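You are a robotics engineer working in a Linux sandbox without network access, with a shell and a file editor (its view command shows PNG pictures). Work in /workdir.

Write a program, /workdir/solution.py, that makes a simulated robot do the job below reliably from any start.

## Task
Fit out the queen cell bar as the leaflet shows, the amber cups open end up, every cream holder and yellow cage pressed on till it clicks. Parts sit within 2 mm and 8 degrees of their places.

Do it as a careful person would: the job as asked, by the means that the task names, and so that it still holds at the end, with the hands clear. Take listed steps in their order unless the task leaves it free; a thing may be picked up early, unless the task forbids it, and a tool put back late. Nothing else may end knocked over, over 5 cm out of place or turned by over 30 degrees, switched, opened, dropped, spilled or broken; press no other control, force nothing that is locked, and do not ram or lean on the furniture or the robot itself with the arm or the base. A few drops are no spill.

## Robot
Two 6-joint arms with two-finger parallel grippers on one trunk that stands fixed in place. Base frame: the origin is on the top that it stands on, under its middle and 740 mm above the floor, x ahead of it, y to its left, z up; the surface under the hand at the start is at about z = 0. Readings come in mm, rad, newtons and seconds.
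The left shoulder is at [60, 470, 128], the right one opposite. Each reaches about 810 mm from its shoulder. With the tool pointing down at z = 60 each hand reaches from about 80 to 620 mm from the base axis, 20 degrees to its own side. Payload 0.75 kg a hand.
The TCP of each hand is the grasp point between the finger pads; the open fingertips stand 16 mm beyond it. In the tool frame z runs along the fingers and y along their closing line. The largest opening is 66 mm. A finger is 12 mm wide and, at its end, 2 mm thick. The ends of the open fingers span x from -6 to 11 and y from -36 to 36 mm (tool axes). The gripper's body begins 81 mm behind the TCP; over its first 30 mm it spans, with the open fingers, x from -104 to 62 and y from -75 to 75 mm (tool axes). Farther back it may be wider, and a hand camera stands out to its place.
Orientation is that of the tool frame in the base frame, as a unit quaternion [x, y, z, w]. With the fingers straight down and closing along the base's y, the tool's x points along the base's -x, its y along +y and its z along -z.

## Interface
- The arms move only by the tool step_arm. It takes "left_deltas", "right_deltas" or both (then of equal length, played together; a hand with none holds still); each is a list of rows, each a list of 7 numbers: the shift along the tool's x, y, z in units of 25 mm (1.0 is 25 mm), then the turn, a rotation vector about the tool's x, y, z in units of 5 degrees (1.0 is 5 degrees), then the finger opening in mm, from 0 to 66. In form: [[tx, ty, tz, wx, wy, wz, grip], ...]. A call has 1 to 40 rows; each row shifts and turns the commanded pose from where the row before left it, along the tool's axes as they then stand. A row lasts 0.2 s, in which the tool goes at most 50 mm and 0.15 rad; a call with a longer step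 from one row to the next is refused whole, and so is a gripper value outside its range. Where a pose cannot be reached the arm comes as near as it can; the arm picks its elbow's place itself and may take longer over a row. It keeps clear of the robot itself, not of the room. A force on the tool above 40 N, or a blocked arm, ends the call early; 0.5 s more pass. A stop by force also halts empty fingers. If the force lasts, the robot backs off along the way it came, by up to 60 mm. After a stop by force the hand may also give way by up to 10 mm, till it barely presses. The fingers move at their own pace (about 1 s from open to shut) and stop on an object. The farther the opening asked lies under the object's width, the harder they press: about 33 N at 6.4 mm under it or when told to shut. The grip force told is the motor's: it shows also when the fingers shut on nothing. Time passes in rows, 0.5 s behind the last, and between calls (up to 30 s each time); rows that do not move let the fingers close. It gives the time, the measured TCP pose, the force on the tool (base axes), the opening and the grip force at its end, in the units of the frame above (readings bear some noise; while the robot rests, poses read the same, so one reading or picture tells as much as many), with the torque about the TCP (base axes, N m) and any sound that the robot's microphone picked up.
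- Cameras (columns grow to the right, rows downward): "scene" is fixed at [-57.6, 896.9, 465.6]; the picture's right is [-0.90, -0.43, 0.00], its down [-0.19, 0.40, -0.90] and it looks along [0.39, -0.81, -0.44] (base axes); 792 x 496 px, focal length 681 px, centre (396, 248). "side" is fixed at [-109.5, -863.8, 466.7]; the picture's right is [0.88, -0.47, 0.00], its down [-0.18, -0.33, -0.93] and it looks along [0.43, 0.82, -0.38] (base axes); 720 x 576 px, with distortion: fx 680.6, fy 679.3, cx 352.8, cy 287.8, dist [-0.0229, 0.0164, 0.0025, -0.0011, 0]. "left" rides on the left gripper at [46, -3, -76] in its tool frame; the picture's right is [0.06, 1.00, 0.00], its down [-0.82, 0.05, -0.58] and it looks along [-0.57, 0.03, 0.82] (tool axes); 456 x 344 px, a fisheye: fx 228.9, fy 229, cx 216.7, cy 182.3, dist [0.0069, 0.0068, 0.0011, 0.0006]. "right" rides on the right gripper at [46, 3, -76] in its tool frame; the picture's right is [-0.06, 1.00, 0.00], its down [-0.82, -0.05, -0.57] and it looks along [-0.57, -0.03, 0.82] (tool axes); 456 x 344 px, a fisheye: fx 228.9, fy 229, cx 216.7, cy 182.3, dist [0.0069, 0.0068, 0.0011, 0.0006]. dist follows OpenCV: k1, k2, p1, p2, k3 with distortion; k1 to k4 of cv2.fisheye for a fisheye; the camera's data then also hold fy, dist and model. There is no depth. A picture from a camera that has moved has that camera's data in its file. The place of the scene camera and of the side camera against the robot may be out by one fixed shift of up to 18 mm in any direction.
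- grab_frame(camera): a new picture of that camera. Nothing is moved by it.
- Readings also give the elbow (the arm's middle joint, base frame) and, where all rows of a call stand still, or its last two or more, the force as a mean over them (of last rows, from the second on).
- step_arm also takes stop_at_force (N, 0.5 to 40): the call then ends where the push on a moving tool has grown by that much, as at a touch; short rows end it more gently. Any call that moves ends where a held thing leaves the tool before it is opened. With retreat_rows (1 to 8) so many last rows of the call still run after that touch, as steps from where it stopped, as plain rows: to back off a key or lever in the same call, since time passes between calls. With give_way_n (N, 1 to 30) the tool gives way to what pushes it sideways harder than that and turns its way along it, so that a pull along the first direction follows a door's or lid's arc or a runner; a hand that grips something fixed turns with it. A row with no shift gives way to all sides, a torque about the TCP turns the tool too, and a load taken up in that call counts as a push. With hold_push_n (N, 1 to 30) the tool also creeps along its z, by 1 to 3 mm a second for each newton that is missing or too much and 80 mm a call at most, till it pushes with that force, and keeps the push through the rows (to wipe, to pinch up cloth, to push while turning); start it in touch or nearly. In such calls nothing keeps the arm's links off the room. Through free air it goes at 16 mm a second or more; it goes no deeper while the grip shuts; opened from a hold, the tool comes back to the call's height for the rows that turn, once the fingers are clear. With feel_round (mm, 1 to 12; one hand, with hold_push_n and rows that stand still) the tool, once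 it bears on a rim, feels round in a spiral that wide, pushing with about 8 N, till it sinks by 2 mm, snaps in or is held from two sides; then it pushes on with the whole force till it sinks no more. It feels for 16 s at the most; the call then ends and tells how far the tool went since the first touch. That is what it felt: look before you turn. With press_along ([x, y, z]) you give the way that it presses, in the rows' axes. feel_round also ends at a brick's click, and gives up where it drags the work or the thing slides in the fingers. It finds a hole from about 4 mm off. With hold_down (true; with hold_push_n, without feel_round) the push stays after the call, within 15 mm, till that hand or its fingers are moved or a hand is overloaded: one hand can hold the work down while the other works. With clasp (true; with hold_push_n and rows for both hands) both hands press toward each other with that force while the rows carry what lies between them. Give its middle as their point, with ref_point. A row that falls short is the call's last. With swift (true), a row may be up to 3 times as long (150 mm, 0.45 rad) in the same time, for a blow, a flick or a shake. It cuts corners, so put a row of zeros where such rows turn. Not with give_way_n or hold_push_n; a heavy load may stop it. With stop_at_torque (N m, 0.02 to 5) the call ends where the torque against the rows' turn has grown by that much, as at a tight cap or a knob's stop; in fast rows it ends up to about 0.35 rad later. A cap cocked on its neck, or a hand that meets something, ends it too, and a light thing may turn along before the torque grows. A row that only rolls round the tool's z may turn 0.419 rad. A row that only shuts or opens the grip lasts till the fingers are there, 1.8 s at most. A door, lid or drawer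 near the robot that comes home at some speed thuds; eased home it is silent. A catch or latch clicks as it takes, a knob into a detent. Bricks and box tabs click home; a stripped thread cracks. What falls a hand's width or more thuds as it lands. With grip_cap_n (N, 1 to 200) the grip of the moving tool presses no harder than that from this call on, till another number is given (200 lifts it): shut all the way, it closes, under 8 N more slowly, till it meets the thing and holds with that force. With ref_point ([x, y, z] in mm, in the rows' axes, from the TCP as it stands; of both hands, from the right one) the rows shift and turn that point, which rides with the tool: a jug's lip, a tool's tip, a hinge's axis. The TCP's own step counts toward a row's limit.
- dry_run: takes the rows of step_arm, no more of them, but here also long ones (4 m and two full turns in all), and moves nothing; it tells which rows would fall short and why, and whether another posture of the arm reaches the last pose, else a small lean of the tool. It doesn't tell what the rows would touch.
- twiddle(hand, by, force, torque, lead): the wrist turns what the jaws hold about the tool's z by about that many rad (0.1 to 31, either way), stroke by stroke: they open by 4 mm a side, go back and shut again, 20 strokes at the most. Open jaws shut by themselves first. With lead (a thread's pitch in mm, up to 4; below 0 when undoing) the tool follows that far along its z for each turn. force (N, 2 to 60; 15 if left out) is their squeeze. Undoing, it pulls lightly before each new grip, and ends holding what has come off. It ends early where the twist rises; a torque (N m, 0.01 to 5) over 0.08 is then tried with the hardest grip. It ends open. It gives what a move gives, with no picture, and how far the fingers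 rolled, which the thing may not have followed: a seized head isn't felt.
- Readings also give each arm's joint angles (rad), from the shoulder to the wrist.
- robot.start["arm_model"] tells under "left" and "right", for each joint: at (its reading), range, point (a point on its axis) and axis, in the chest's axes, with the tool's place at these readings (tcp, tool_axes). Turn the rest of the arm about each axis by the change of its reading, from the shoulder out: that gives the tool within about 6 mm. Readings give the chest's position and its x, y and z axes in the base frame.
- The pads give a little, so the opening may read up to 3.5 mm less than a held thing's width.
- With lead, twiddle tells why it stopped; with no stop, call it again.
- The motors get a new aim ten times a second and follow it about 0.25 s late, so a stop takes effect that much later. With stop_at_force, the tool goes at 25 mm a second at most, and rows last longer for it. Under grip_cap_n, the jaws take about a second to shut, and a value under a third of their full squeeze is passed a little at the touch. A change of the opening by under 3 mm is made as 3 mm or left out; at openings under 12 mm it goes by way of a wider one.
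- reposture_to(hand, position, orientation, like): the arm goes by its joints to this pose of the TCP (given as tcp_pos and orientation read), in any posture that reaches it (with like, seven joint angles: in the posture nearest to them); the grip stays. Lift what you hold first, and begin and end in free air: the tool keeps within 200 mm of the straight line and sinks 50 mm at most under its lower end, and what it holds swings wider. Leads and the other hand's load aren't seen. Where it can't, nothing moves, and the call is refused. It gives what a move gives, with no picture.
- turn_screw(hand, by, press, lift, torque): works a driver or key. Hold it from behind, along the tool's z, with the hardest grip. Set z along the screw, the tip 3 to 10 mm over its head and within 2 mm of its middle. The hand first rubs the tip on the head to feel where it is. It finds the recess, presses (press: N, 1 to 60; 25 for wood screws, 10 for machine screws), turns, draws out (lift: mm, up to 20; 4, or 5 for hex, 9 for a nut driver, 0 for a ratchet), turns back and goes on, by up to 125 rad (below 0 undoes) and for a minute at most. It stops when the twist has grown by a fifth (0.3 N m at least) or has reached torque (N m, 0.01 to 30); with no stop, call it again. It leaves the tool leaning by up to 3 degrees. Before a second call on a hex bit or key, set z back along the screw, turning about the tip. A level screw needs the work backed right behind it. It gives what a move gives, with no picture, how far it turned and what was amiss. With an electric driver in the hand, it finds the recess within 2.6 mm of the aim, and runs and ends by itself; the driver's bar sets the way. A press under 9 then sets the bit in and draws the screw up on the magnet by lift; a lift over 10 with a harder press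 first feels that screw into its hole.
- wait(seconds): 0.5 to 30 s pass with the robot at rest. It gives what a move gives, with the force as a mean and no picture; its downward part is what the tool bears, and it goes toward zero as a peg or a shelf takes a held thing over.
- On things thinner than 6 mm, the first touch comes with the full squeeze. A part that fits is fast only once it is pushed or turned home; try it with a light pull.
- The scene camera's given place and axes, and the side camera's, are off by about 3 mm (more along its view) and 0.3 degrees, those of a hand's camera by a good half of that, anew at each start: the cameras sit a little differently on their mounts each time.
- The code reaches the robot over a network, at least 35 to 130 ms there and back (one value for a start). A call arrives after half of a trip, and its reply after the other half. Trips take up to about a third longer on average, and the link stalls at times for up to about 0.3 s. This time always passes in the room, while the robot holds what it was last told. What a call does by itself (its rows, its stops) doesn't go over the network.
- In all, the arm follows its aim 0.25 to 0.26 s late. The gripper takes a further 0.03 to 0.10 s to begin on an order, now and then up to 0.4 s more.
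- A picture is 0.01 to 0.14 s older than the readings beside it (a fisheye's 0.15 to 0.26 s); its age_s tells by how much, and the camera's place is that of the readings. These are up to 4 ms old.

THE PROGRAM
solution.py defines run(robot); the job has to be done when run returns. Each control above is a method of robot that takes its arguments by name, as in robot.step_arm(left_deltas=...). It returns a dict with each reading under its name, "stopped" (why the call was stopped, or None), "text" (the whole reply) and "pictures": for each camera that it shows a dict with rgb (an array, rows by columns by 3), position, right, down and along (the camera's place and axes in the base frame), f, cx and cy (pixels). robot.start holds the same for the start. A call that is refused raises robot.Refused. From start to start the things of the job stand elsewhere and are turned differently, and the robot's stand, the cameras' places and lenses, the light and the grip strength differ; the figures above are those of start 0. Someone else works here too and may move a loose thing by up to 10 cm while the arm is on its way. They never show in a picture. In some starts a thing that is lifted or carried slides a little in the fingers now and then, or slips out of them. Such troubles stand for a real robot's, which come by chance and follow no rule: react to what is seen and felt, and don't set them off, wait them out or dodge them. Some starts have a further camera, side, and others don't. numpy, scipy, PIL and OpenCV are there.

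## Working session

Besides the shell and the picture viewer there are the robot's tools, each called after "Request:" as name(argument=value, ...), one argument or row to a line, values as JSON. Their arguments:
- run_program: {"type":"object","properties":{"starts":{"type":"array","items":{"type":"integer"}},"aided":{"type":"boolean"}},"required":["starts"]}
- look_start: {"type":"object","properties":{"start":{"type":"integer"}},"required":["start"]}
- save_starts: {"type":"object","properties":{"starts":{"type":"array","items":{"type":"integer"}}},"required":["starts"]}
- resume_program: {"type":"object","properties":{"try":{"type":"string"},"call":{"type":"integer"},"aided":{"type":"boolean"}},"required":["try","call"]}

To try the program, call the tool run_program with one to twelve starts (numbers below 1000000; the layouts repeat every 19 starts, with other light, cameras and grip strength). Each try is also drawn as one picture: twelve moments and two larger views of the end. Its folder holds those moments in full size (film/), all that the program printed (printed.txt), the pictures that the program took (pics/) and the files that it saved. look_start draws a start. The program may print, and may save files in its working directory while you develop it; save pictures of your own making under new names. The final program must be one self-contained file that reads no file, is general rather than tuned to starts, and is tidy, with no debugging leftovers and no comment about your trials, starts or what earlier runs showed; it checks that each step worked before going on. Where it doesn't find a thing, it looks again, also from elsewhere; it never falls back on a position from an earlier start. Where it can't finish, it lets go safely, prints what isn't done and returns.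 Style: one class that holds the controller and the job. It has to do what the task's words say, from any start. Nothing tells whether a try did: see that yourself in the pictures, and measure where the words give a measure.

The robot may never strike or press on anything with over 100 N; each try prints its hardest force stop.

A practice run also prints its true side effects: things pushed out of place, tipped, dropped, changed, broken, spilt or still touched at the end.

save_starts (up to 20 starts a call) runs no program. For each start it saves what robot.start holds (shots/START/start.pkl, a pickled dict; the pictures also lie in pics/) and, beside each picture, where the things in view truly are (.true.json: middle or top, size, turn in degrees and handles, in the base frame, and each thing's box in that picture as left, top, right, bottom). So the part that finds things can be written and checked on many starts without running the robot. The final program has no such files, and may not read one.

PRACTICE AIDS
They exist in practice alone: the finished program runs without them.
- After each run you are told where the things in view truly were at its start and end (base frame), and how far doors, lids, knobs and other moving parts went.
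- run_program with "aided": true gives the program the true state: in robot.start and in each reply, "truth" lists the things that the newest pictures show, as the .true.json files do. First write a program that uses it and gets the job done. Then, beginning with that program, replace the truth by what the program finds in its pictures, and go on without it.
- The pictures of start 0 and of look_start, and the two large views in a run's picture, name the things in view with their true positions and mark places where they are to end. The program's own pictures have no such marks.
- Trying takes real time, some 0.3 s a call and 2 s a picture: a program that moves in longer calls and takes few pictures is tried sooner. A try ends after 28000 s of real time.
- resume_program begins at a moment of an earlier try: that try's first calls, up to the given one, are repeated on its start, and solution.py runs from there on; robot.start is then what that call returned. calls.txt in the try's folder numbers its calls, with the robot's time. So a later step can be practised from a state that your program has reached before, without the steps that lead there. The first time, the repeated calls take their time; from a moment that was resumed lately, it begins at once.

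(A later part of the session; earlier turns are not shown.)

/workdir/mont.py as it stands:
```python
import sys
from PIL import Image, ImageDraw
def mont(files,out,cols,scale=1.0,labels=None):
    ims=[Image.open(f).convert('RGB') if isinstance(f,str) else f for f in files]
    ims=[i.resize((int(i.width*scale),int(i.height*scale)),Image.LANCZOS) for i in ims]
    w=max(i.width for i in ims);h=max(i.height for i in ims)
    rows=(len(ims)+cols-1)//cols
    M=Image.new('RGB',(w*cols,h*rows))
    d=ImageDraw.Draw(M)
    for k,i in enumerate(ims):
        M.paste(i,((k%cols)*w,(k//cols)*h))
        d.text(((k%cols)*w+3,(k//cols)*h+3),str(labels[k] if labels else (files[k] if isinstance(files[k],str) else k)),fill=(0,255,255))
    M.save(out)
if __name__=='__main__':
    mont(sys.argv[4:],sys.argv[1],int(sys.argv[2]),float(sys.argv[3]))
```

Request:
run_program(
  starts=[70,71,72,73,74,75,76,77,78,79,80,81],
)

```text
start 70: the program ran to its end; ended at 2065 s after 1294 calls; force stops 0; side effects: none; picture: runs/036_start70/film.png
truly, at the start (base frame, mm): amber cell cup middle [281.0, 286.0, 12.0], turned -20.0 degrees; amber cell cup middle [296.0, 207.0, 12.0], turned -99.0 degrees; amber cell cup middle [456.0, 97.0, 7.0], turned -25.0 degrees; amber cell cup middle [383.0, 48.0, 7.0], turned -96.0 degrees; cream cup holder middle [157.0, 350.0, 8.0], turned 99.0 degrees; yellow roller cage middle [277.0, -465.0, 12.0], turned -50.0 degrees; cream cup holder middle [355.0, 197.0, 13.0], turned -99.0 degrees; yellow roller cage middle [413.0, -68.0, 12.0], turned 102.0 degrees; cream cup holder middle [454.0, 24.0, 8.0], turned 40.0 degrees; yellow roller cage middle [437.0, -335.0, 12.0], turned 176.0 degrees; cream cup holder middle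 [369.0, -179.0, 8.0], turned -152.0 degrees; yellow roller cage middle [371.0, -243.0, 12.0], turned -32.0 degrees; green parts board middle [322.0, 177.0, 3.0], turned -99.0 degrees; leaflet middle [631.0, -145.0, 133.0], turned -87.0 degrees; peg board middle [360.0, -400.0, 11.0], turned -90.0 degrees
truly, at the end (base frame, mm): amber cell cup middle [300.0, -125.0, 51.0], turned 164.0 degrees; amber cell cup middle [300.0, -175.0, 51.0], turned -19.0 degrees; amber cell cup middle [300.0, -75.0, 51.0], turned -80.0 degrees; amber cell cup middle [300.0, -25.0, 51.0], turned 1.0 degrees; cream cup holder middle [300.0, -175.0, 42.0], turned 139.0 degrees; yellow roller cage middle [300.0, -25.0, 79.0], turned 160.0 degrees; cream cup holder middle [300.0, -25.0, 42.0], turned -179.0 degrees; yellow roller cage middle [300.0, -75.0, 79.0], turned 19.0 degrees; cream cup holder middle [300.0, -125.0, 42.0], turned -161.0 degrees; yellow roller cage middle [300.0, -175.0, 79.0], turned -169.0 degrees; cream cup holder middle [300.0, -75.0, 42.0], turned -72.0 degrees; yellow roller cage middle [300.0, -125.0, 79.0], turned 131.0 degrees; peg board middle [360.0, -400.0, 11.0], turned -90.0 degrees; green parts board middle [322.0, 177.0, 3.0], turned -99.0 degrees
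Looking again: a cage went astray over its socket.
Looking again: the hand cannot be lined up.

start 71: the program ran to its end; ended at 2107 s after 1210 calls; force stops 0; side effects: none; picture: runs/036_start71/film.png
truly, at the start (base frame, mm): amber cell cup middle [265.0, 242.0, 12.0], turned 12.0 degrees; amber cell cup middle [299.0, 198.0, 12.0], turned -179.0 degrees; amber cell cup middle [271.0, 121.0, 12.0], turned -89.0 degrees; amber cell cup middle [168.0, -15.0, 7.0], turned -26.0 degrees; cream cup holder middle [199.0, 158.0, 8.0], turned 12.0 degrees; yellow roller cage middle [222.0, -542.0, 18.0], turned 139.0 degrees; cream cup holder middle [456.0, 128.0, 8.0], turned -172.0 degrees; yellow roller cage middle [235.0, -456.0, 18.0], turned -145.0 degrees; cream cup holder middle [331.0, 122.0, 13.0], turned -89.0 degrees; yellow roller cage middle [189.0, -373.0, 12.0], turned -97.0 degrees; cream cup holder middle [329.0, -1.0, 8.0], turned -149.0 degrees; yellow roller cage middle [400.0, -446.0, 12.0], turned -17.0 degrees; leaflet middle [548.0, -203.0, 133.0], turned -106.0 degrees; green parts board middle [301.0, 147.0, 3.0], turned -89.0 degrees; peg board middle [282.0, -490.0, 11.0], turned -102.0 degrees
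truly, at the end (base frame, mm): amber cell cup middle [250.0, -75.0, 51.0], turned 16.0 degrees; amber cell cup middle [250.0, -175.0, 51.0], turned -140.0 degrees; amber cell cup middle [250.0, -125.0, 51.0], turned -129.0 degrees; amber cell cup middle [250.0, -225.0, 51.0], turned -84.0 degrees; cream cup holder middle [250.0, -125.0, 42.0], turned -87.0 degrees; yellow roller cage middle [250.0, -75.0, 79.0], turned 43.0 degrees; cream cup holder middle [250.0, -225.0, 42.0], turned 107.0 degrees; yellow roller cage middle [250.0, -225.0, 79.0], turned 24.0 degrees; cream cup holder middle [250.0, -75.0, 42.0], turned -107.0 degrees; yellow roller cage middle [250.0, -125.0, 79.0], turned -168.0 degrees; cream cup holder middle [250.0, -175.0, 42.0], turned -70.0 degrees; yellow roller cage middle [250.0, -175.0, 79.0], turned -5.0 degrees; peg board middle [282.0, -490.0, 11.0], turned -102.0 degrees; green parts board middle [301.0, 147.0, 3.0], turned -89.0 degrees; leaflet middle [548.0, -203.0, 133.0], turned -106.0 degrees
Looking again: the fingers did not get the holder.

start 72: the program ran to its end; ended at 2743 s after 1793 calls; force stops 0; side effects: none; picture: runs/036_start72/film.png
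truly, at the start (base frame, mm): amber cell cup middle [197.0, 193.0, 7.0], turned 179.0 degrees; amber cell cup middle [250.0, 209.0, 6.0], turned -98.0 degrees; amber cell cup middle [294.0, 183.0, 12.0], turned -95.0 degrees; amber cell cup middle [441.0, 41.0, 7.0], turned 147.0 degrees; cream cup holder middle [227.0, 330.0, 8.0], turned -68.0 degrees; yellow roller cage middle [316.0, -89.0, 12.0], turned -112.0 degrees; cream cup holder middle [134.0, 198.0, 8.0], turned -137.0 degrees; yellow roller cage middle [246.0, -439.0, 12.0], turned 106.0 degrees; cream cup holder middle [354.0, 178.0, 13.0], turned -95.0 degrees; yellow roller cage middle [393.0, -226.0, 12.0], turned 139.0 degrees; cream cup holder middle [382.0, 11.0, 8.0], turned -77.0 degrees; yellow roller cage middle [280.0, -329.0, 12.0], turned -131.0 degrees; green parts board middle [326.0, 205.0, 3.0], turned -95.0 degrees; leaflet middle [582.0, -10.0, 133.0], turned -89.0 degrees; peg board middle [359.0, -401.0, 11.0], turned -84.0 degrees
truly, at the end (base frame, mm): amber cell cup middle [250.0, -75.0, 51.0], turned -45.0 degrees; amber cell cup middle [250.0, -25.0, 52.0], turned -111.0 degrees; amber cell cup middle [250.0, -125.0, 51.0], turned -67.0 degrees; amber cell cup middle [250.0, -175.0, 51.0], turned -127.0 degrees; cream cup holder middle [250.0, -75.0, 42.0], turned -88.0 degrees; yellow roller cage middle [250.0, -125.0, 79.0], turned 167.0 degrees; cream cup holder middle [250.0, -125.0, 42.0], turned 123.0 degrees; yellow roller cage middle [250.0, -24.0, 79.0], turned -163.0 degrees; cream cup holder middle [250.0, -25.0, 42.0], turned -116.0 degrees; yellow roller cage middle [250.0, -175.0, 79.0], turned 2.0 degrees; cream cup holder middle [250.0, -175.0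, 42.0], turned 24.0 degrees; yellow roller cage middle [250.0, -75.0, 79.0], turned 45.0 degrees; peg board middle [359.0, -401.0, 11.0], turned -84.0 degrees; green parts board middle [326.0, 205.0, 3.0], turned -95.0 degrees
Looking again: the fingers cannot get down to the cup.
A cup does not sit right; it is taken up again.
A cup does not sit right; it is taken up again.
A cup does not sit right; it is taken up again.
Looking again: a cup does not go home.
A cup does not sit right; it is taken up again.

start 73: the program ran to its end; ended at 2022 s after 1269 calls; force stops 0; side effects: none; picture: runs/036_start73/film.png
truly, at the start (base frame, mm): amber cell cup middle [266.0, 296.0, 6.0], turned -99.0 degrees; amber cell cup middle [308.0, 261.0, 12.0], turned -96.0 degrees; amber cell cup middle [304.0, 198.0, 12.0], turned 31.0 degrees; amber cell cup middle [303.0, 127.0, 12.0], turned 0.0 degrees; cream cup holder middle [141.0, 227.0, 8.0], turned 38.0 degrees; yellow roller cage middle [300.0, -243.0, 11.0], turned -11.0 degrees; cream cup holder middle [351.0, 251.0, 13.0], turned 48.0 degrees; yellow roller cage middle [290.0, -605.0, 12.0], turned 82.0 degrees; cream cup holder middle [362.0, 205.0, 13.0], turned -96.0 degrees; yellow roller cage middle [388.0, -246.0, 12.0], turned -44.0 degrees; cream cup holder middle [329.0, 26.0, 8.0], turned 120.0 degrees; yellow roller cage middle [357.0, -178.0, 12.0], turned -76.0 degrees; leaflet middle [574.0, -104.0, 133.0], turned -94.0 degrees; green parts board middle [335.0, 233.0, 3.0], turned -96.0 degrees; peg board middle [225.0, -435.0, 11.0], turned -57.0 degrees
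truly, at the end (base frame, mm): amber cell cup middle [250.0, -25.0, 51.0], turned 130.0 degrees; amber cell cup middle [250.0, -125.0, 51.0], turned 53.0 degrees; amber cell cup middle [250.0, -175.0, 52.0], turned 108.0 degrees; amber cell cup middle [250.0, -75.0, 51.0], turned 18.0 degrees; cream cup holder middle [250.0, -25.0, 42.0], turned 38.0 degrees; yellow roller cage middle [250.0, -25.0, 79.0], turned -13.0 degrees; cream cup holder middle [250.0, -75.0, 42.0], turned -34.0 degrees; yellow roller cage middle [250.0, -175.0, 79.0], turned -164.0 degrees; cream cup holder middle [250.0, -125.0, 42.0], turned -156.0 degrees; yellow roller cage middle [250.0, -75.0, 79.0], turned 141.0 degrees; cream cup holder middle [250.0, -175.0, 42.0], turned -162.0 degrees; yellow roller cage middle [250.0, -125.0, 79.0], turned 139.0 degrees; peg board middle [225.0, -435.0, 11.0], turned -57.0 degrees; green parts board middle [335.0, 233.0, 3.0], turned -96.0 degrees
Looking again: the hand cannot be lined up.

start 74: the program ran to its end; ended at 1772 s after 1123 calls; force stops 0; side effects: none; picture: runs/036_start74/film.png
truly, at the start (base frame, mm): amber cell cup middle [184.0, 281.0, 12.0], turned -32.0 degrees; amber cell cup middle [151.0, 225.0, 12.0], turned -110.0 degrees; amber cell cup middle [131.0, 155.0, 12.0], turned 114.0 degrees; amber cell cup middle [118.0, 131.0, 12.0], turned -110.0 degrees; cream cup holder middle [253.0, 410.0, 8.0], turned -158.0 degrees; yellow roller cage middle [132.0, -300.0, 12.0], turned 85.0 degrees; cream cup holder middle [208.0, 205.0, 13.0], turned -110.0 degrees; yellow roller cage middle [370.0, -413.0, 12.0], turned -73.0 degrees; cream cup holder middle [191.0, 158.0, 13.0],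 turned -110.0 degrees; yellow roller cage middle [202.0, -326.0, 12.0], turned -104.0 degrees; cream cup holder middle [285.0, -132.0, 8.0], turned 174.0 degrees; yellow roller cage middle [262.0, -237.0, 12.0], turned -89.0 degrees; green parts board middle [171.0, 192.0, 3.0], turned -110.0 degrees; leaflet middle [548.0, -164.0, 133.0], turned -85.0 degrees; peg board middle [260.0, -400.0, 11.0], turned -90.0 degrees
truly, at the end (base frame, mm): amber cell cup middle [200.0, -75.0, 51.0], turned -170.0 degrees; amber cell cup middle [200.0, -25.0, 51.0], turned -32.0 degrees; amber cell cup middle [200.0, -125.0, 51.0], turned 58.0 degrees; amber cell cup middle [200.0, -175.0, 51.0], turned 134.0 degrees; cream cup holder middle [200.0, -75.0, 42.0], turned 141.0 degrees; yellow roller cage middle [200.0, -25.0, 79.0], turned 156.0 degrees; cream cup holder middle [200.0, -125.0, 42.0], turned -48.0 degrees; yellow roller cage middle [200.0, -125.0, 79.0], turned 24.0 degrees; cream cup holder middle [200.0, -25.0, 42.0], turned -169.0 degrees; yellow roller cage middle [200.0, -75.0, 79.0], turned -5.0 degrees; cream cup holder middle [200.0, -175.0, 42.0], turned -145.0 degrees; yellow roller cage middle [200.0, -175.0, 79.0], turned -4.0 degrees; peg board middle [260.0, -400.0, 11.0], turned -90.0 degrees; green parts board middle [171.0, 192.0, 3.0], turned -110.0 degrees; leaflet middle [548.0, -164.0, 133.0], turned -85.0 degrees

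start 75: the program ran to its end; ended at 4606 s after 2507 calls; force stops 0; side effects: none; picture: runs/036_start75/film.png
truly, at the start (base frame, mm): amber cell cup middle [210.0, 442.0, 7.0], turned -77.0 degrees; amber cell cup middle [167.0, 271.0, 12.0], turned -102.0 degrees; amber cell cup middle [179.0, 197.0, 12.0], turned 127.0 degrees; amber cell cup middle [318.0, 16.0, 7.0], turned -25.0 degrees; cream cup holder middle [330.0, 308.0, 8.0], turned 87.0 degrees; yellow roller cage middle [449.0, -396.0, 12.0], turned -2.0 degrees; cream cup holder middle [213.0, 315.0, 13.0], turned -63.0 degrees; yellow roller cage middle [443.0, -304.0, 12.0], turned 82.0 degrees; cream cup holder middle [193.0, 156.0, 11.0], turned -17.0 degrees; yellow roller cage middle [282.0, -517.0, 12.0], turned 107.0 degrees; cream cup holder middle [402.0, 92.0, 8.0], turned -46.0 degrees; yellow roller cage middle [209.0, -235.0, 12.0], turned 103.0 degrees; leaflet middle [585.0, -20.0, 133.0], turned -95.0 degrees; peg board middle [361.0, -328.0, 11.0], turned -126.0 degrees; green parts board middle [198.0, 279.0, 3.0], turned -63.0 degrees
truly, at the end (base frame, mm): amber cell cup middle [210.0, 442.0, 7.0], turned -77.0 degrees; amber cell cup middle [167.0, 271.0, 12.0], turned -102.0 degrees; amber cell cup middle [179.0, 197.0, 12.0], turned 127.0 degrees; amber cell cup middle [318.0, 16.0, 7.0], turned -25.0 degrees; cream cup holder middle [330.0, 308.0, 8.0], turned 87.0 degrees; yellow roller cage middle [449.0, -396.0, 12.0], turned -2.0 degrees; cream cup holder middle [250.0, -75.0, 42.0], turned -82.0 degrees; yellow roller cage middle [443.0, -304.0, 12.0], turned 82.0 degrees; cream cup holder middle [250.0, 25.0, 42.0], turned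 7.0 degrees; yellow roller cage middle [282.0, -517.0, 12.0], turned 107.0 degrees; cream cup holder middle [250.0, -25.0, 42.0], turned -86.0 degrees; yellow roller cage middle [209.0, -235.0, 12.0], turned 103.0 degrees; peg board middle [361.0, -328.0, 11.0], turned -126.0 degrees; green parts board middle [198.0, 279.0, 3.0], turned -63.0 degrees
y there; nothing moved.
Looking again: no holder is where one seemed to be.
Looking again: no holder is where one seemed to be.
Looking again: it found no way there; nothing moved.
Looking again: no holder is where one seemed to be.
Looking again: the arm fell short of its goal.
Looking again: no holder is where one seemed to be.
Looking again: no holder is where one seemed to be.
Looking again: no holder is where one seemed to be.
Looking again: no holder is where one seemed to be.
Looking again: it found no way there; nothing moved.
Looking again: no holder is where one seemed to be.
Looking again: no holder is where one seemed to be.
Looking again: no holder is where one seemed to be.
Looking again: no holder is where one seemed to be.
Looking again: no holder is where one seemed to be.
Looking again: no holder is where one seemed to be.
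Looking again: no holder is where one seemed to be.
Looking again: no holder is where one seemed to be.
Looking again: no holder is where one seemed to be.
Looking again: no holder is where one seemed to be.
Looking again: no holder is where one seemed to be.
Looking again: no holder is where one seemed to be.
Looking again: no holder is where one seemed to be.
Looking again: no holder is where one seemed to be.
Looking again: no holder is where one seemed to be.
Looking again: no holder is where one seemed to be.
Looking again: no holder is where one seemed to be.
Looking again: no holder is where one seemed to be.
Looking again: no holder is where one seemed to be.
Looking again: no holder is where one seemed to be.
Looking again: no holder is where one seemed to be.
Looking again: no holder is where one seemed to be.
Looking again: no holder is where one seemed to be.
Looking again: no holder is where one seemed to be.
Looking again: no holder is where one seemed to be.
Looking again: no holder is where one seemed to be.
Looking again: no holder is where one seemed to be.
Looking again: no holder is where one seemed to be.
Looking again: no holder is where one seemed to be.
Looking again: no holder is where one seemed to be.
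Looking again: no holder is where one seemed to be.
Looking again: no holder is where one seemed to be.
Looking again: no holder is where one seemed to be.
Looking again: no holder is where one seemed to be.
Looking again: no holder is where one seemed to be.
Not done: 1 of the holders could not be fitted.
Not done: 4 of the cups could not be fitted.
Not done: 4 of the cages could not be fitted.

start 76: the program ran to its end; ended at 1750 s after 1141 calls; force stops 0; side effects: none; picture: runs/036_start76/film.png
truly, at the start (base frame, mm): amber cell cup middle [529.0, 314.0, 7.0], turned -157.0 degrees; amber cell cup middle [280.0, 326.0, 12.0], turned -144.0 degrees; amber cell cup middle [267.0, 255.0, 12.0], turned -161.0 degrees; amber cell cup middle [241.0, 212.0, 12.0], turned -100.0 degrees; cream cup holder middle [359.0, 495.0, 8.0], turned -147.0 degrees; yellow roller cage middle [276.0, -359.0, 12.0], turned 105.0 degrees; cream cup holder middle [276.0, 463.0, 8.0], turned -74.0 degrees; yellow roller cage middle [422.0, -8.0, 12.0], turned -56.0 degrees; cream cup holder middle [325.0, 227.0, 13.0], turned 38.0 degrees; yellow roller cage middle [443.0, -408.0, 12.0], turned 53.0 degrees; cream cup holder middle [414.0, -68.0, 8.0], turned 120.0 degrees; yellow roller cage middle [374.0, -464.0, 12.0], turned -100.0 degrees; green parts board middle [283.0, 281.0, 3.0], turned -100.0 degrees; peg board middle [360.0, -300.0, 11.0], turned -90.0 degrees; leaflet middle [642.0, 43.0, 133.0], turned -99.0 degrees
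truly, at the end (base frame, mm): amber cell cup middle [300.0, 75.0, 51.0], turned -178.0 degrees; amber cell cup middle [300.0, 25.0, 52.0], turned -107.0 degrees; amber cell cup middle [300.0, -25.0, 51.0], turned -106.0 degrees; amber cell cup middle [300.0, -75.0, 51.0], turned 50.0 degrees; cream cup holder middle [300.0, 75.0, 42.0], turned 74.0 degrees; yellow roller cage middle [300.0, 25.0, 79.0], turned 16.0 degrees; cream cup holder middle [300.0, -25.0, 42.0], turned -173.0 degrees; yellow roller cage middle [300.0, 75.0, 79.0], turned -4.0 degrees; cream cup holder middle [300.0, 25.0, 42.0], turned -78.0 degrees; yellow roller cage middle [300.0, -25.0, 79.0], turned 163.0 degrees; cream cup holder middle [300.0, -75.0, 42.0], turned -163.0 degrees; yellow roller cage middle [300.0, -75.0, 79.0], turned -136.0 degrees; green parts board middle [283.0, 281.0, 3.0], turned -100.0 degrees; peg board middle [360.0, -300.0, 11.0], turned -90.0 degrees
A cup does not sit right; it is taken up again.

start 77: the program ran to its end; ended at 1614 s after 1068 calls; force stops 0; side effects: none; picture: runs/036_start77/film.png
truly, at the start (base frame, mm): amber cell cup middle [279.0, 399.0, 12.0], turned -100.0 degrees; amber cell cup middle [558.0, 266.0, 7.0], turned -80.0 degrees; amber cell cup middle [262.0, 300.0, 12.0], turned -100.0 degrees; amber cell cup middle [447.0, 248.0, 7.0], turned 115.0 degrees; cream cup holder middle [322.0, 407.0, 13.0], turned 140.0 degrees; yellow roller cage middle [465.0, -151.0, 12.0], turned -60.0 degrees; cream cup holder middle [408.0, 444.0, 8.0], turned 156.0 degrees; yellow roller cage middle [424.0, -214.0, 12.0], turned 166.0 degrees; cream cup holder middle [321.0, 290.0, 13.0], turned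 -100.0 degrees; yellow roller cage middle [200.0, -342.0, 12.0], turned 32.0 degrees; cream cup holder middle [376.0, -55.0, 8.0], turned -54.0 degrees; yellow roller cage middle [260.0, -412.0, 11.0], turned -67.0 degrees; peg board middle [277.0, -272.0, 11.0], turned -87.0 degrees; green parts board middle [296.0, 320.0, 3.0], turned -100.0 degrees
truly, at the end (base frame, mm): amber cell cup middle [300.0, -75.0, 51.0], turned 67.0 degrees; amber cell cup middle [300.0, 25.0, 51.0], turned -77.0 degrees; amber cell cup middle [300.0, -25.0, 51.0], turned 117.0 degrees; amber cell cup middle [300.0, 75.0, 51.0], turned 14.0 degrees; cream cup holder middle [300.0, 25.0, 42.0], turned -1.0 degrees; yellow roller cage middle [300.0, 75.0, 79.0], turned -43.0 degrees; cream cup holder middle [300.0, -25.0, 42.0], turned 14.0 degrees; yellow roller cage middle [300.0, -25.0, 79.0], turned 64.0 degrees; cream cup holder middle [300.0, 75.0, 42.0], turned 161.0 degrees; yellow roller cage middle [300.0, -75.0, 79.0], turned -168.0 degrees; cream cup holder middle [300.0, -75.0, 42.0], turned 10.0 degrees; yellow roller cage middle [300.0, 25.0, 79.0], turned 76.0 degrees; green parts board middle [296.0, 320.0, 3.0], turned -100.0 degrees; peg board middle [277.0, -272.0, 11.0], turned -87.0 degrees

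start 78: the program ran to its end; ended at 1685 s after 1049 calls; force stops 0; side effects: none; picture: runs/036_start78/film.png
truly, at the start (base frame, mm): amber cell cup middle [243.0, 248.0, 12.0], turned -147.0 degrees; amber cell cup middle [220.0, 175.0, 12.0], turned -90.0 degrees; amber cell cup middle [220.0, 125.0, 12.0], turned -90.0 degrees; amber cell cup middle [344.0, -74.0, 7.0], turned -117.0 degrees; cream cup holder middle [115.0, 237.0, 8.0], turned 7.0 degrees; yellow roller cage middle [316.0, -432.0, 12.0], turned 61.0 degrees; cream cup holder middle [280.0, 175.0, 13.0], turned -90.0 degrees; yellow roller cage middle [289.0, -378.0, 12.0], turned -34.0 degrees; cream cup holder middle [265.0, 99.0, 13.0], turned -80.0 degrees; yellow roller cage middle [302.0, -262.0, 12.0], turned 103.0 degrees; cream cup holder middle [324.0, -26.0, 8.0], turned -86.0 degrees; yellow roller cage middle [299.0, -600.0, 12.0], turned 117.0 degrees; leaflet middle [482.0, -38.0, 133.0], turned -86.0 degrees; green parts board middle [250.0, 150.0, 3.0], turned -90.0 degrees; peg board middle [195.0, -442.0, 11.0], turned -78.0 degrees
truly, at the end (base frame, mm): amber cell cup middle [200.0, -125.0, 52.0], turned 33.0 degrees; amber cell cup middle [200.0, -175.0, 51.0], turned -145.0 degrees; amber cell cup middle [200.0, -225.0, 51.0], turned -137.0 degrees; amber cell cup middle [200.0, -75.0, 51.0], turned -6.0 degrees; cream cup holder middle [200.0, -175.0, 42.0], turned 68.0 degrees; yellow roller cage middle [200.0, -225.0, 79.0], turned 180.0 degrees; cream cup holder middle [200.0, -125.0, 42.0], turned 150.0 degrees; yellow roller cage middle [200.0, -175.0, 79.0], turned 46.0 degrees; cream cup holder middle [200.0, -75.0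, 42.0], turned -103.0 degrees; yellow roller cage middle [200.0, -125.0, 79.0], turned 177.0 degrees; cream cup holder middle [200.0, -225.0, 42.0], turned -166.0 degrees; yellow roller cage middle [200.0, -75.0, 79.0], turned -160.0 degrees; peg board middle [195.0, -442.0, 11.0], turned -78.0 degrees; green parts board middle [250.0, 150.0, 3.0], turned -90.0 degrees

start 79: the program ran to its end; ended at 1832 s after 1127 calls; force stops 0; side effects: none; picture: runs/036_start79/film.png
truly, at the start (base frame, mm): amber cell cup middle [224.0, 326.0, 7.0], turned -167.0 degrees; amber cell cup middle [315.0, 224.0, 12.0], turned -91.0 degrees; amber cell cup middle [314.0, 174.0, 12.0], turned -91.0 degrees; amber cell cup middle [324.0, 72.0, 6.0], turned 4.0 degrees; cream cup holder middle [311.0, 315.0, 11.0], turned -113.0 degrees; yellow roller cage middle [358.0, -349.0, 12.0], turned -112.0 degrees; cream cup holder middle [375.0, 222.0, 13.0], turned -91.0 degrees; yellow roller cage middle [275.0, -518.0, 12.0], turned 56.0 degrees; cream cup holder middle [359.0, 169.0, 13.0], turned -138.0 degrees; yellow roller cage middle [176.0, -352.0, 12.0], turned 7.0 degrees; cream cup holder middle [53.0, 80.0, 8.0], turned 55.0 degrees; yellow roller cage middle [186.0, -224.0, 12.0], turned 10.0 degrees; green parts board middle [345.0, 198.0, 3.0], turned -91.0 degrees; leaflet middle [549.0, 48.0, 133.0], turned -83.0 degrees; peg board middle [308.0, -362.0, 11.0], turned -86.0 degrees
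truly, at the end (base frame, mm): amber cell cup middle [200.0, 25.0, 51.0], turned -127.0 degrees; amber cell cup middle [200.0, -125.0, 51.0], turned -131.0 degrees; amber cell cup middle [200.0, -75.0, 51.0], turned 109.0 degrees; amber cell cup middle [200.0, -25.0, 51.0], turned 109.0 degrees; cream cup holder middle [200.0, -75.0, 42.0], turned -159.0 degrees; yellow roller cage middle [200.0, -125.0, 79.0], turned -167.0 degrees; cream cup holder middle [200.0, 25.0, 42.0], turned 169.0 degrees; yellow roller cage middle [200.0, -25.0, 79.0], turned 161.0 degrees; cream cup holder middle [200.0, -25.0, 42.0], turned 122.0 degrees; yellow roller cage middle [200.0, -75.0, 79.0], turned 144.0 degrees; cream cup holder middle [200.0, -125.0, 42.0], turned 175.0 degrees; yellow roller cage middle [200.0, 25.0, 79.0], turned 165.0 degrees; peg board middle [308.0, -363.0, 11.0], turned -87.0 degrees; green parts board middle [345.0, 198.0, 3.0], turned -91.0 degrees

start 80: the program ran to its end; ended at 1662 s after 1104 calls; force stops 0; side effects: none; picture: runs/036_start80/film.png
truly, at the start (base frame, mm): amber cell cup middle [99.0, 291.0, 7.0], turned 134.0 degrees; amber cell cup middle [241.0, 219.0, 12.0], turned -72.0 degrees; amber cell cup middle [256.0, 171.0, 12.0], turned -72.0 degrees; amber cell cup middle [235.0, 52.0, 7.0], turned -18.0 degrees; cream cup holder middle [308.0, 426.0, 8.0], turned -118.0 degrees; yellow roller cage middle [306.0, -191.0, 12.0], turned -79.0 degrees; cream cup holder middle [298.0, 237.0, 13.0], turned -72.0 degrees; yellow roller cage middle [272.0, -371.0, 11.0], turned 0.0 degrees; cream cup holder middle [313.0, 189.0, 13.0], turned -72.0 degrees; yellow roller cage middle [317.0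, -349.0, 12.0], turned 89.0 degrees; cream cup holder middle [222.0, 10.0, 8.0], turned -112.0 degrees; yellow roller cage middle [150.0, -301.0, 12.0], turned 82.0 degrees; leaflet middle [483.0, -3.0, 133.0], turned -89.0 degrees; green parts board middle [277.0, 204.0, 3.0], turned -72.0 degrees; peg board middle [210.0, -350.0, 11.0], turned -90.0 degrees
truly, at the end (base frame, mm): amber cell cup middle [150.0, -75.0, 51.0], turned -126.0 degrees; amber cell cup middle [150.0, -25.0, 52.0], turned -12.0 degrees; amber cell cup middle [150.0, 25.0, 51.0], turned -11.0 degrees; amber cell cup middle [150.0, -125.0, 51.0], turned 6.0 degrees; cream cup holder middle [150.0, -125.0, 42.0], turned -158.0 degrees; yellow roller cage middle [150.0, -75.0, 79.0], turned -60.0 degrees; cream cup holder middle [150.0, -25.0, 42.0], turned -33.0 degrees; yellow roller cage middle [150.0, -25.0, 79.0], turned 112.0 degrees; cream cup holder middle [150.0, 25.0, 42.0], turned -152.0 degrees; yellow roller cage middle [150.0, 25.0, 79.0], turned 13.0 degrees; cream cup holder middle [150.0, -75.0, 42.0], turned 168.0 degrees; yellow roller cage middle [150.0, -125.0, 79.0], turned 164.0 degrees; peg board middle [210.0, -350.0, 11.0], turned -90.0 degrees; green parts board middle [277.0, 204.0, 3.0], turned -72.0 degrees

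start 81: the program ran to its end; ended at 4514 s after 2467 calls; force stops 0; side effects: none; picture: runs/036_start81/film.png
truly, at the start (base frame, mm): amber cell cup middle [313.0, 287.0, 12.0], turned -93.0 degrees; amber cell cup middle [310.0, 238.0, 12.0], turned -93.0 degrees; amber cell cup middle [307.0, 188.0, 12.0], turned -93.0 degrees; amber cell cup middle [331.0, 94.0, 8.0], turned 81.0 degrees; cream cup holder middle [97.0, 209.0, 8.0], turned 116.0 degrees; yellow roller cage middle [388.0, -223.0, 12.0], turned 85.0 degrees; cream cup holder middle [205.0, 140.0, 8.0], turned 48.0 degrees; yellow roller cage middle [338.0, -109.0, 12.0], turned 109.0 degrees; cream cup holder middle [367.0, 184.0, 13.0], turned -93.0 degrees; yellow roller cage middle [374.0, -536.0, 12.0], turned -87.0 degrees; cream cup holder middle [366.0, -26.0, 8.0], turned 83.0 degrees; yellow roller cage middle [375.0, -317.0, 12.0], turned 108.0 degrees; green parts board middle [339.0, 211.0, 3.0], turned -93.0 degrees; leaflet middle [559.0, -32.0, 133.0], turned -99.0 degrees; peg board middle [310.0, -400.0, 11.0], turned -90.0 degrees
truly, at the end (base frame, mm): amber cell cup middle [313.0, 287.0, 12.0], turned -93.0 degrees; amber cell cup middle [310.0, 238.0, 12.0], turned -93.0 degrees; amber cell cup middle [307.0, 188.0, 12.0], turned -93.0 degrees; amber cell cup middle [331.0, 94.0, 8.0], turned 81.0 degrees; cream cup holder middle [97.0, 209.0, 8.0], turned 116.0 degrees; yellow roller cage middle [388.0, -223.0, 12.0], turned 85.0 degrees; cream cup holder middle [205.0, 140.0, 8.0], turned 48.0 degrees; yellow roller cage middle [338.0, -109.0, 12.0], turned 109.0 degrees; cream cup holder middle [250.0, -25.0, 42.0], turned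 -172.0 degrees; yellow roller cage middle [374.0, -536.0, 12.0], turned -87.0 degrees; cream cup holder middle [250.0, -75.0, 42.0], turned 144.0 degrees; yellow roller cage middle [375.0, -317.0, 12.0], turned 108.0 degrees; peg board middle [310.0, -400.0, 11.0], turned -90.0 degrees; green parts board middle [339.0, 211.0, 3.0], turned -93.0 degrees
holder is where one seemed to be.
Looking again: a holder cannot be looked at.
Looking again: no holder is where one seemed to be.
Looking again: no holder is where one seemed to be.
Looking again: no holder is where one seemed to be.
Looking again: no holder is where one seemed to be.
Looking again: no holder is where one seemed to be.
Looking again: no holder is where one seemed to be.
Looking again: no holder is where one seemed to be.
Looking again: no holder is where one seemed to be.
Looking again: no holder is where one seemed to be.
Looking again: no holder is where one seemed to be.
Looking again: no holder is where one seemed to be.
Looking again: no holder is where one seemed to be.
Looking again: no holder is where one seemed to be.
Looking again: no holder is where one seemed to be.
Looking again: no holder is where one seemed to be.
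Looking again: no holder is where one seemed to be.
Looking again: no holder is where one seemed to be.
Looking again: no holder is where one seemed to be.
Looking again: no holder is where one seemed to be.
Looking again: it found no way there; nothing moved.
Looking again: no holder is where one seemed to be.
Looking again: no holder is where one seemed to be.
Looking again: no holder is where one seemed to be.
Looking again: no holder is where one seemed to be.
Looking again: no holder is where one seemed to be.
Looking again: no holder is where one seemed to be.
Looking again: no holder is where one seemed to be.
Looking again: no holder is where one seemed to be.
Looking again: no holder is where one seemed to be.
Looking again: no holder is where one seemed to be.
Looking again: no holder is where one seemed to be.
Looking again: no holder is where one seemed to be.
Looking again: no holder is where one seemed to be.
Looking again: no holder is where one seemed to be.
Looking again: a holder cannot be looked at.
Looking again: no holder is where one seemed to be.
Looking again: no holder is where one seemed to be.
Looking again: no holder is where one seemed to be.
Looking again: no holder is where one seemed to be.
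Looking again: no holder is where one seemed to be.
Looking again: no holder is where one seemed to be.
Looking again: no holder is where one seemed to be.
Looking again: no holder is where one seemed to be.
Looking again: no holder is where one seemed to be.
Not done: 2 of the holders could not be fitted.
Not done: 4 of the cups could not be fitted.
Not done: 4 of the cages could not be fitted.
```

```bash
cd /workdir && ls runs/036_start75 && ls runs/036_start75/pics | wc -l && ls runs/036_start75/pics | head -8 && head -12 runs/036_start75/printed.txt && head -12 runs/036_start81/printed.txt && sort runs/036_start75/printed.txt | uniq -c && sort runs/036_start81/printed.txt | uniq -c; head -5 runs/036_start75/calls.txt; cat devlib.py | head -80; cat mk.py
```

```text
calls.txt
film
film.png
pics
printed.txt
solution.py
1286
000_left.json
000_left.png
000_right.json
000_right.png
000_scene.json
000_scene.png
000_side.json
000_side.png
Looking again: no holder is where one seemed to be.
Looking again: it found no way there; nothing moved.
Looking again: no holder is where one seemed to be.
Looking again: no holder is where one seemed to be.
Looking again: it found no way there; nothing moved.
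Looking again: no holder is where one seemed to be.
Looking again: the arm fell short of its goal.
Looking again: no holder is where one seemed to be.
Looking again: no holder is where one seemed to be.
Looking again: no holder is where one seemed to be.
Looking again: no holder is where one seemed to be.
Looking again: it found no way there; nothing moved.
Looking again: no holder is where one seemed to be.
Looking again: no holder is where one seemed to be.
Looking again: no holder is where one seemed to be.
Looking again: a holder cannot be looked at.
Looking again: no holder is where one seemed to be.
Looking again: no holder is where one seemed to be.
Looking again: no holder is where one seemed to be.
Looking again: no holder is where one seemed to be.
Looking again: no holder is where one seemed to be.
Looking again: no holder is where one seemed to be.
Looking again: no holder is where one seemed to be.
Looking again: no holder is where one seemed to be.
      3 Looking again: it found no way there; nothing moved.
     43 Looking again: no holder is where one seemed to be.
      1 Looking again: the arm fell short of its goal.
      1 Not done: 1 of the holders could not be fitted.
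      1 Not done: 4 of the cages could not be fitted.
      1 Not done: 4 of the cups could not be fitted.
      2 Looking again: a holder cannot be looked at.
      1 Looking again: it found no way there; nothing moved.
     45 Looking again: no holder is where one seemed to be.
      1 Not done: 2 of the holders could not be fitted.
      1 Not done: 4 of the cages could not be fitted.
      1 Not done: 4 of the cups could not be fitted.
1 0.8 s reposture_to
2 1.8 s step_arm
3 2.6 s step_arm
4 2.6 s grab_frame
5 7.3 s step_arm
import pickle, glob, sys, time, os, numpy as np
np.set_printoptions(precision=2,suppress=True,linewidth=200)
def source(): return ''.join(open(f).read() for f in sorted(glob.glob('/workdir/src/*.py')))
def load():
    open('/workdir/built.py','w').write(source())
    import importlib,built; return importlib.reload(built)
class Fake:
    Refused=RuntimeError
    def __init__(s,start): s.start=start
from types import SimpleNamespace as Record
from PIL import Image, ImageDraw
from mont import mont
def replay(M,run,only=None):
    L=pickle.load(open(f'/workdir/runs/{run}/log.pkl','rb'))
    if int(run[:3])<=21: M.LINK_FLEX=np.array([0.0, 0.5, 2.5, 4.0, 4.0, 0.0]) * 1e-3
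    J=M.QueenCellBar(Fake(L['start']))
    for h,a in J.arms.items():
        if h in L['lens']: a.lens=Record(**L['lens'][h])
        a.calibration=L['cal'][h].copy(); a.finger_fit=Record(x=a.calibration[10:].copy(),information=np.diag([25,25,25,1e7,1e7,1e7]))
    J.jig=L['jig']
    V=[]
    for i,e in enumerate(L['views']):
        if only is not None and i not in only: V.append(None); continue
        a=J.arms[e['hand']]
        v=Record(arm=a,lens=a.lens,q=e['q'],image=(e['image'] if e['image'].ndim==3 else M.cv2.imdecode(e['image'],1)).astype(np.float32),opening=e['opening'],e=e)
        V.append(J.place_view(v)); v.tones=J.tones(v)
    return J,V,L
def pil(v): return Image.fromarray(np.clip(v.image,0,255).astype(np.uint8))
def from_pics(M,run,only,cals=None):
    """views rebuilt from a run's pics (uncalibrated)"""
    import json
    start=pickle.load(open('/workdir/shots/0/start.pkl','rb'))
    J=M.QueenCellBar(Fake(start))
    fs=sorted(glob.glob(f'/workdir/runs/{run}/pics/*.png'),key=lambda f:int(os.path.basename(f).split('_')[0]))
    fs=[f for f in fs if not os.path.basename(f).startswith('000') and ('left' in f or 'right' in f)]
    V={}
    for i in sorted(set(only)|set(range(14))):
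        f=fs[i]; d=json.load(open(f[:-3]+'json')); a=J.arms['left' if 'left' in f else 'right']
        d['rgb']=np.asarray(Image.open(f).convert('RGB'))
        axes=M.nearest_rotation(np.array([d['right'],d['down'],d['along']]).T)
        if a.lens is None:
            J.make_view(a,{**start['pictures'][a.hand],**{k:d[k] for k in ('f','fy','cx','cy','dist','rgb')}}); a.table_tones=[]
        ha=axes@a.lens.axes.T; a.q=J.posture(a,np.array(d['position'])-ha@a.lens.place,ha)
        J.reply={**J.reply,a.hand+'_opening':66.0}
        V[i]=J.make_view(a,d)
    return J,V
import sys
from devlib import source
d=open('/workdir/dev.py').read()
if len(sys.argv)>2: d=d.replace('RESUME=None',f'RESUME=({sys.argv[1]!r},{sys.argv[2]})')
s=source()
if '\ndef run(robot)' in s: s=s[:s.index('\ndef run(robot)')]
open('/workdir/solution.py','w').write(s+d)
```

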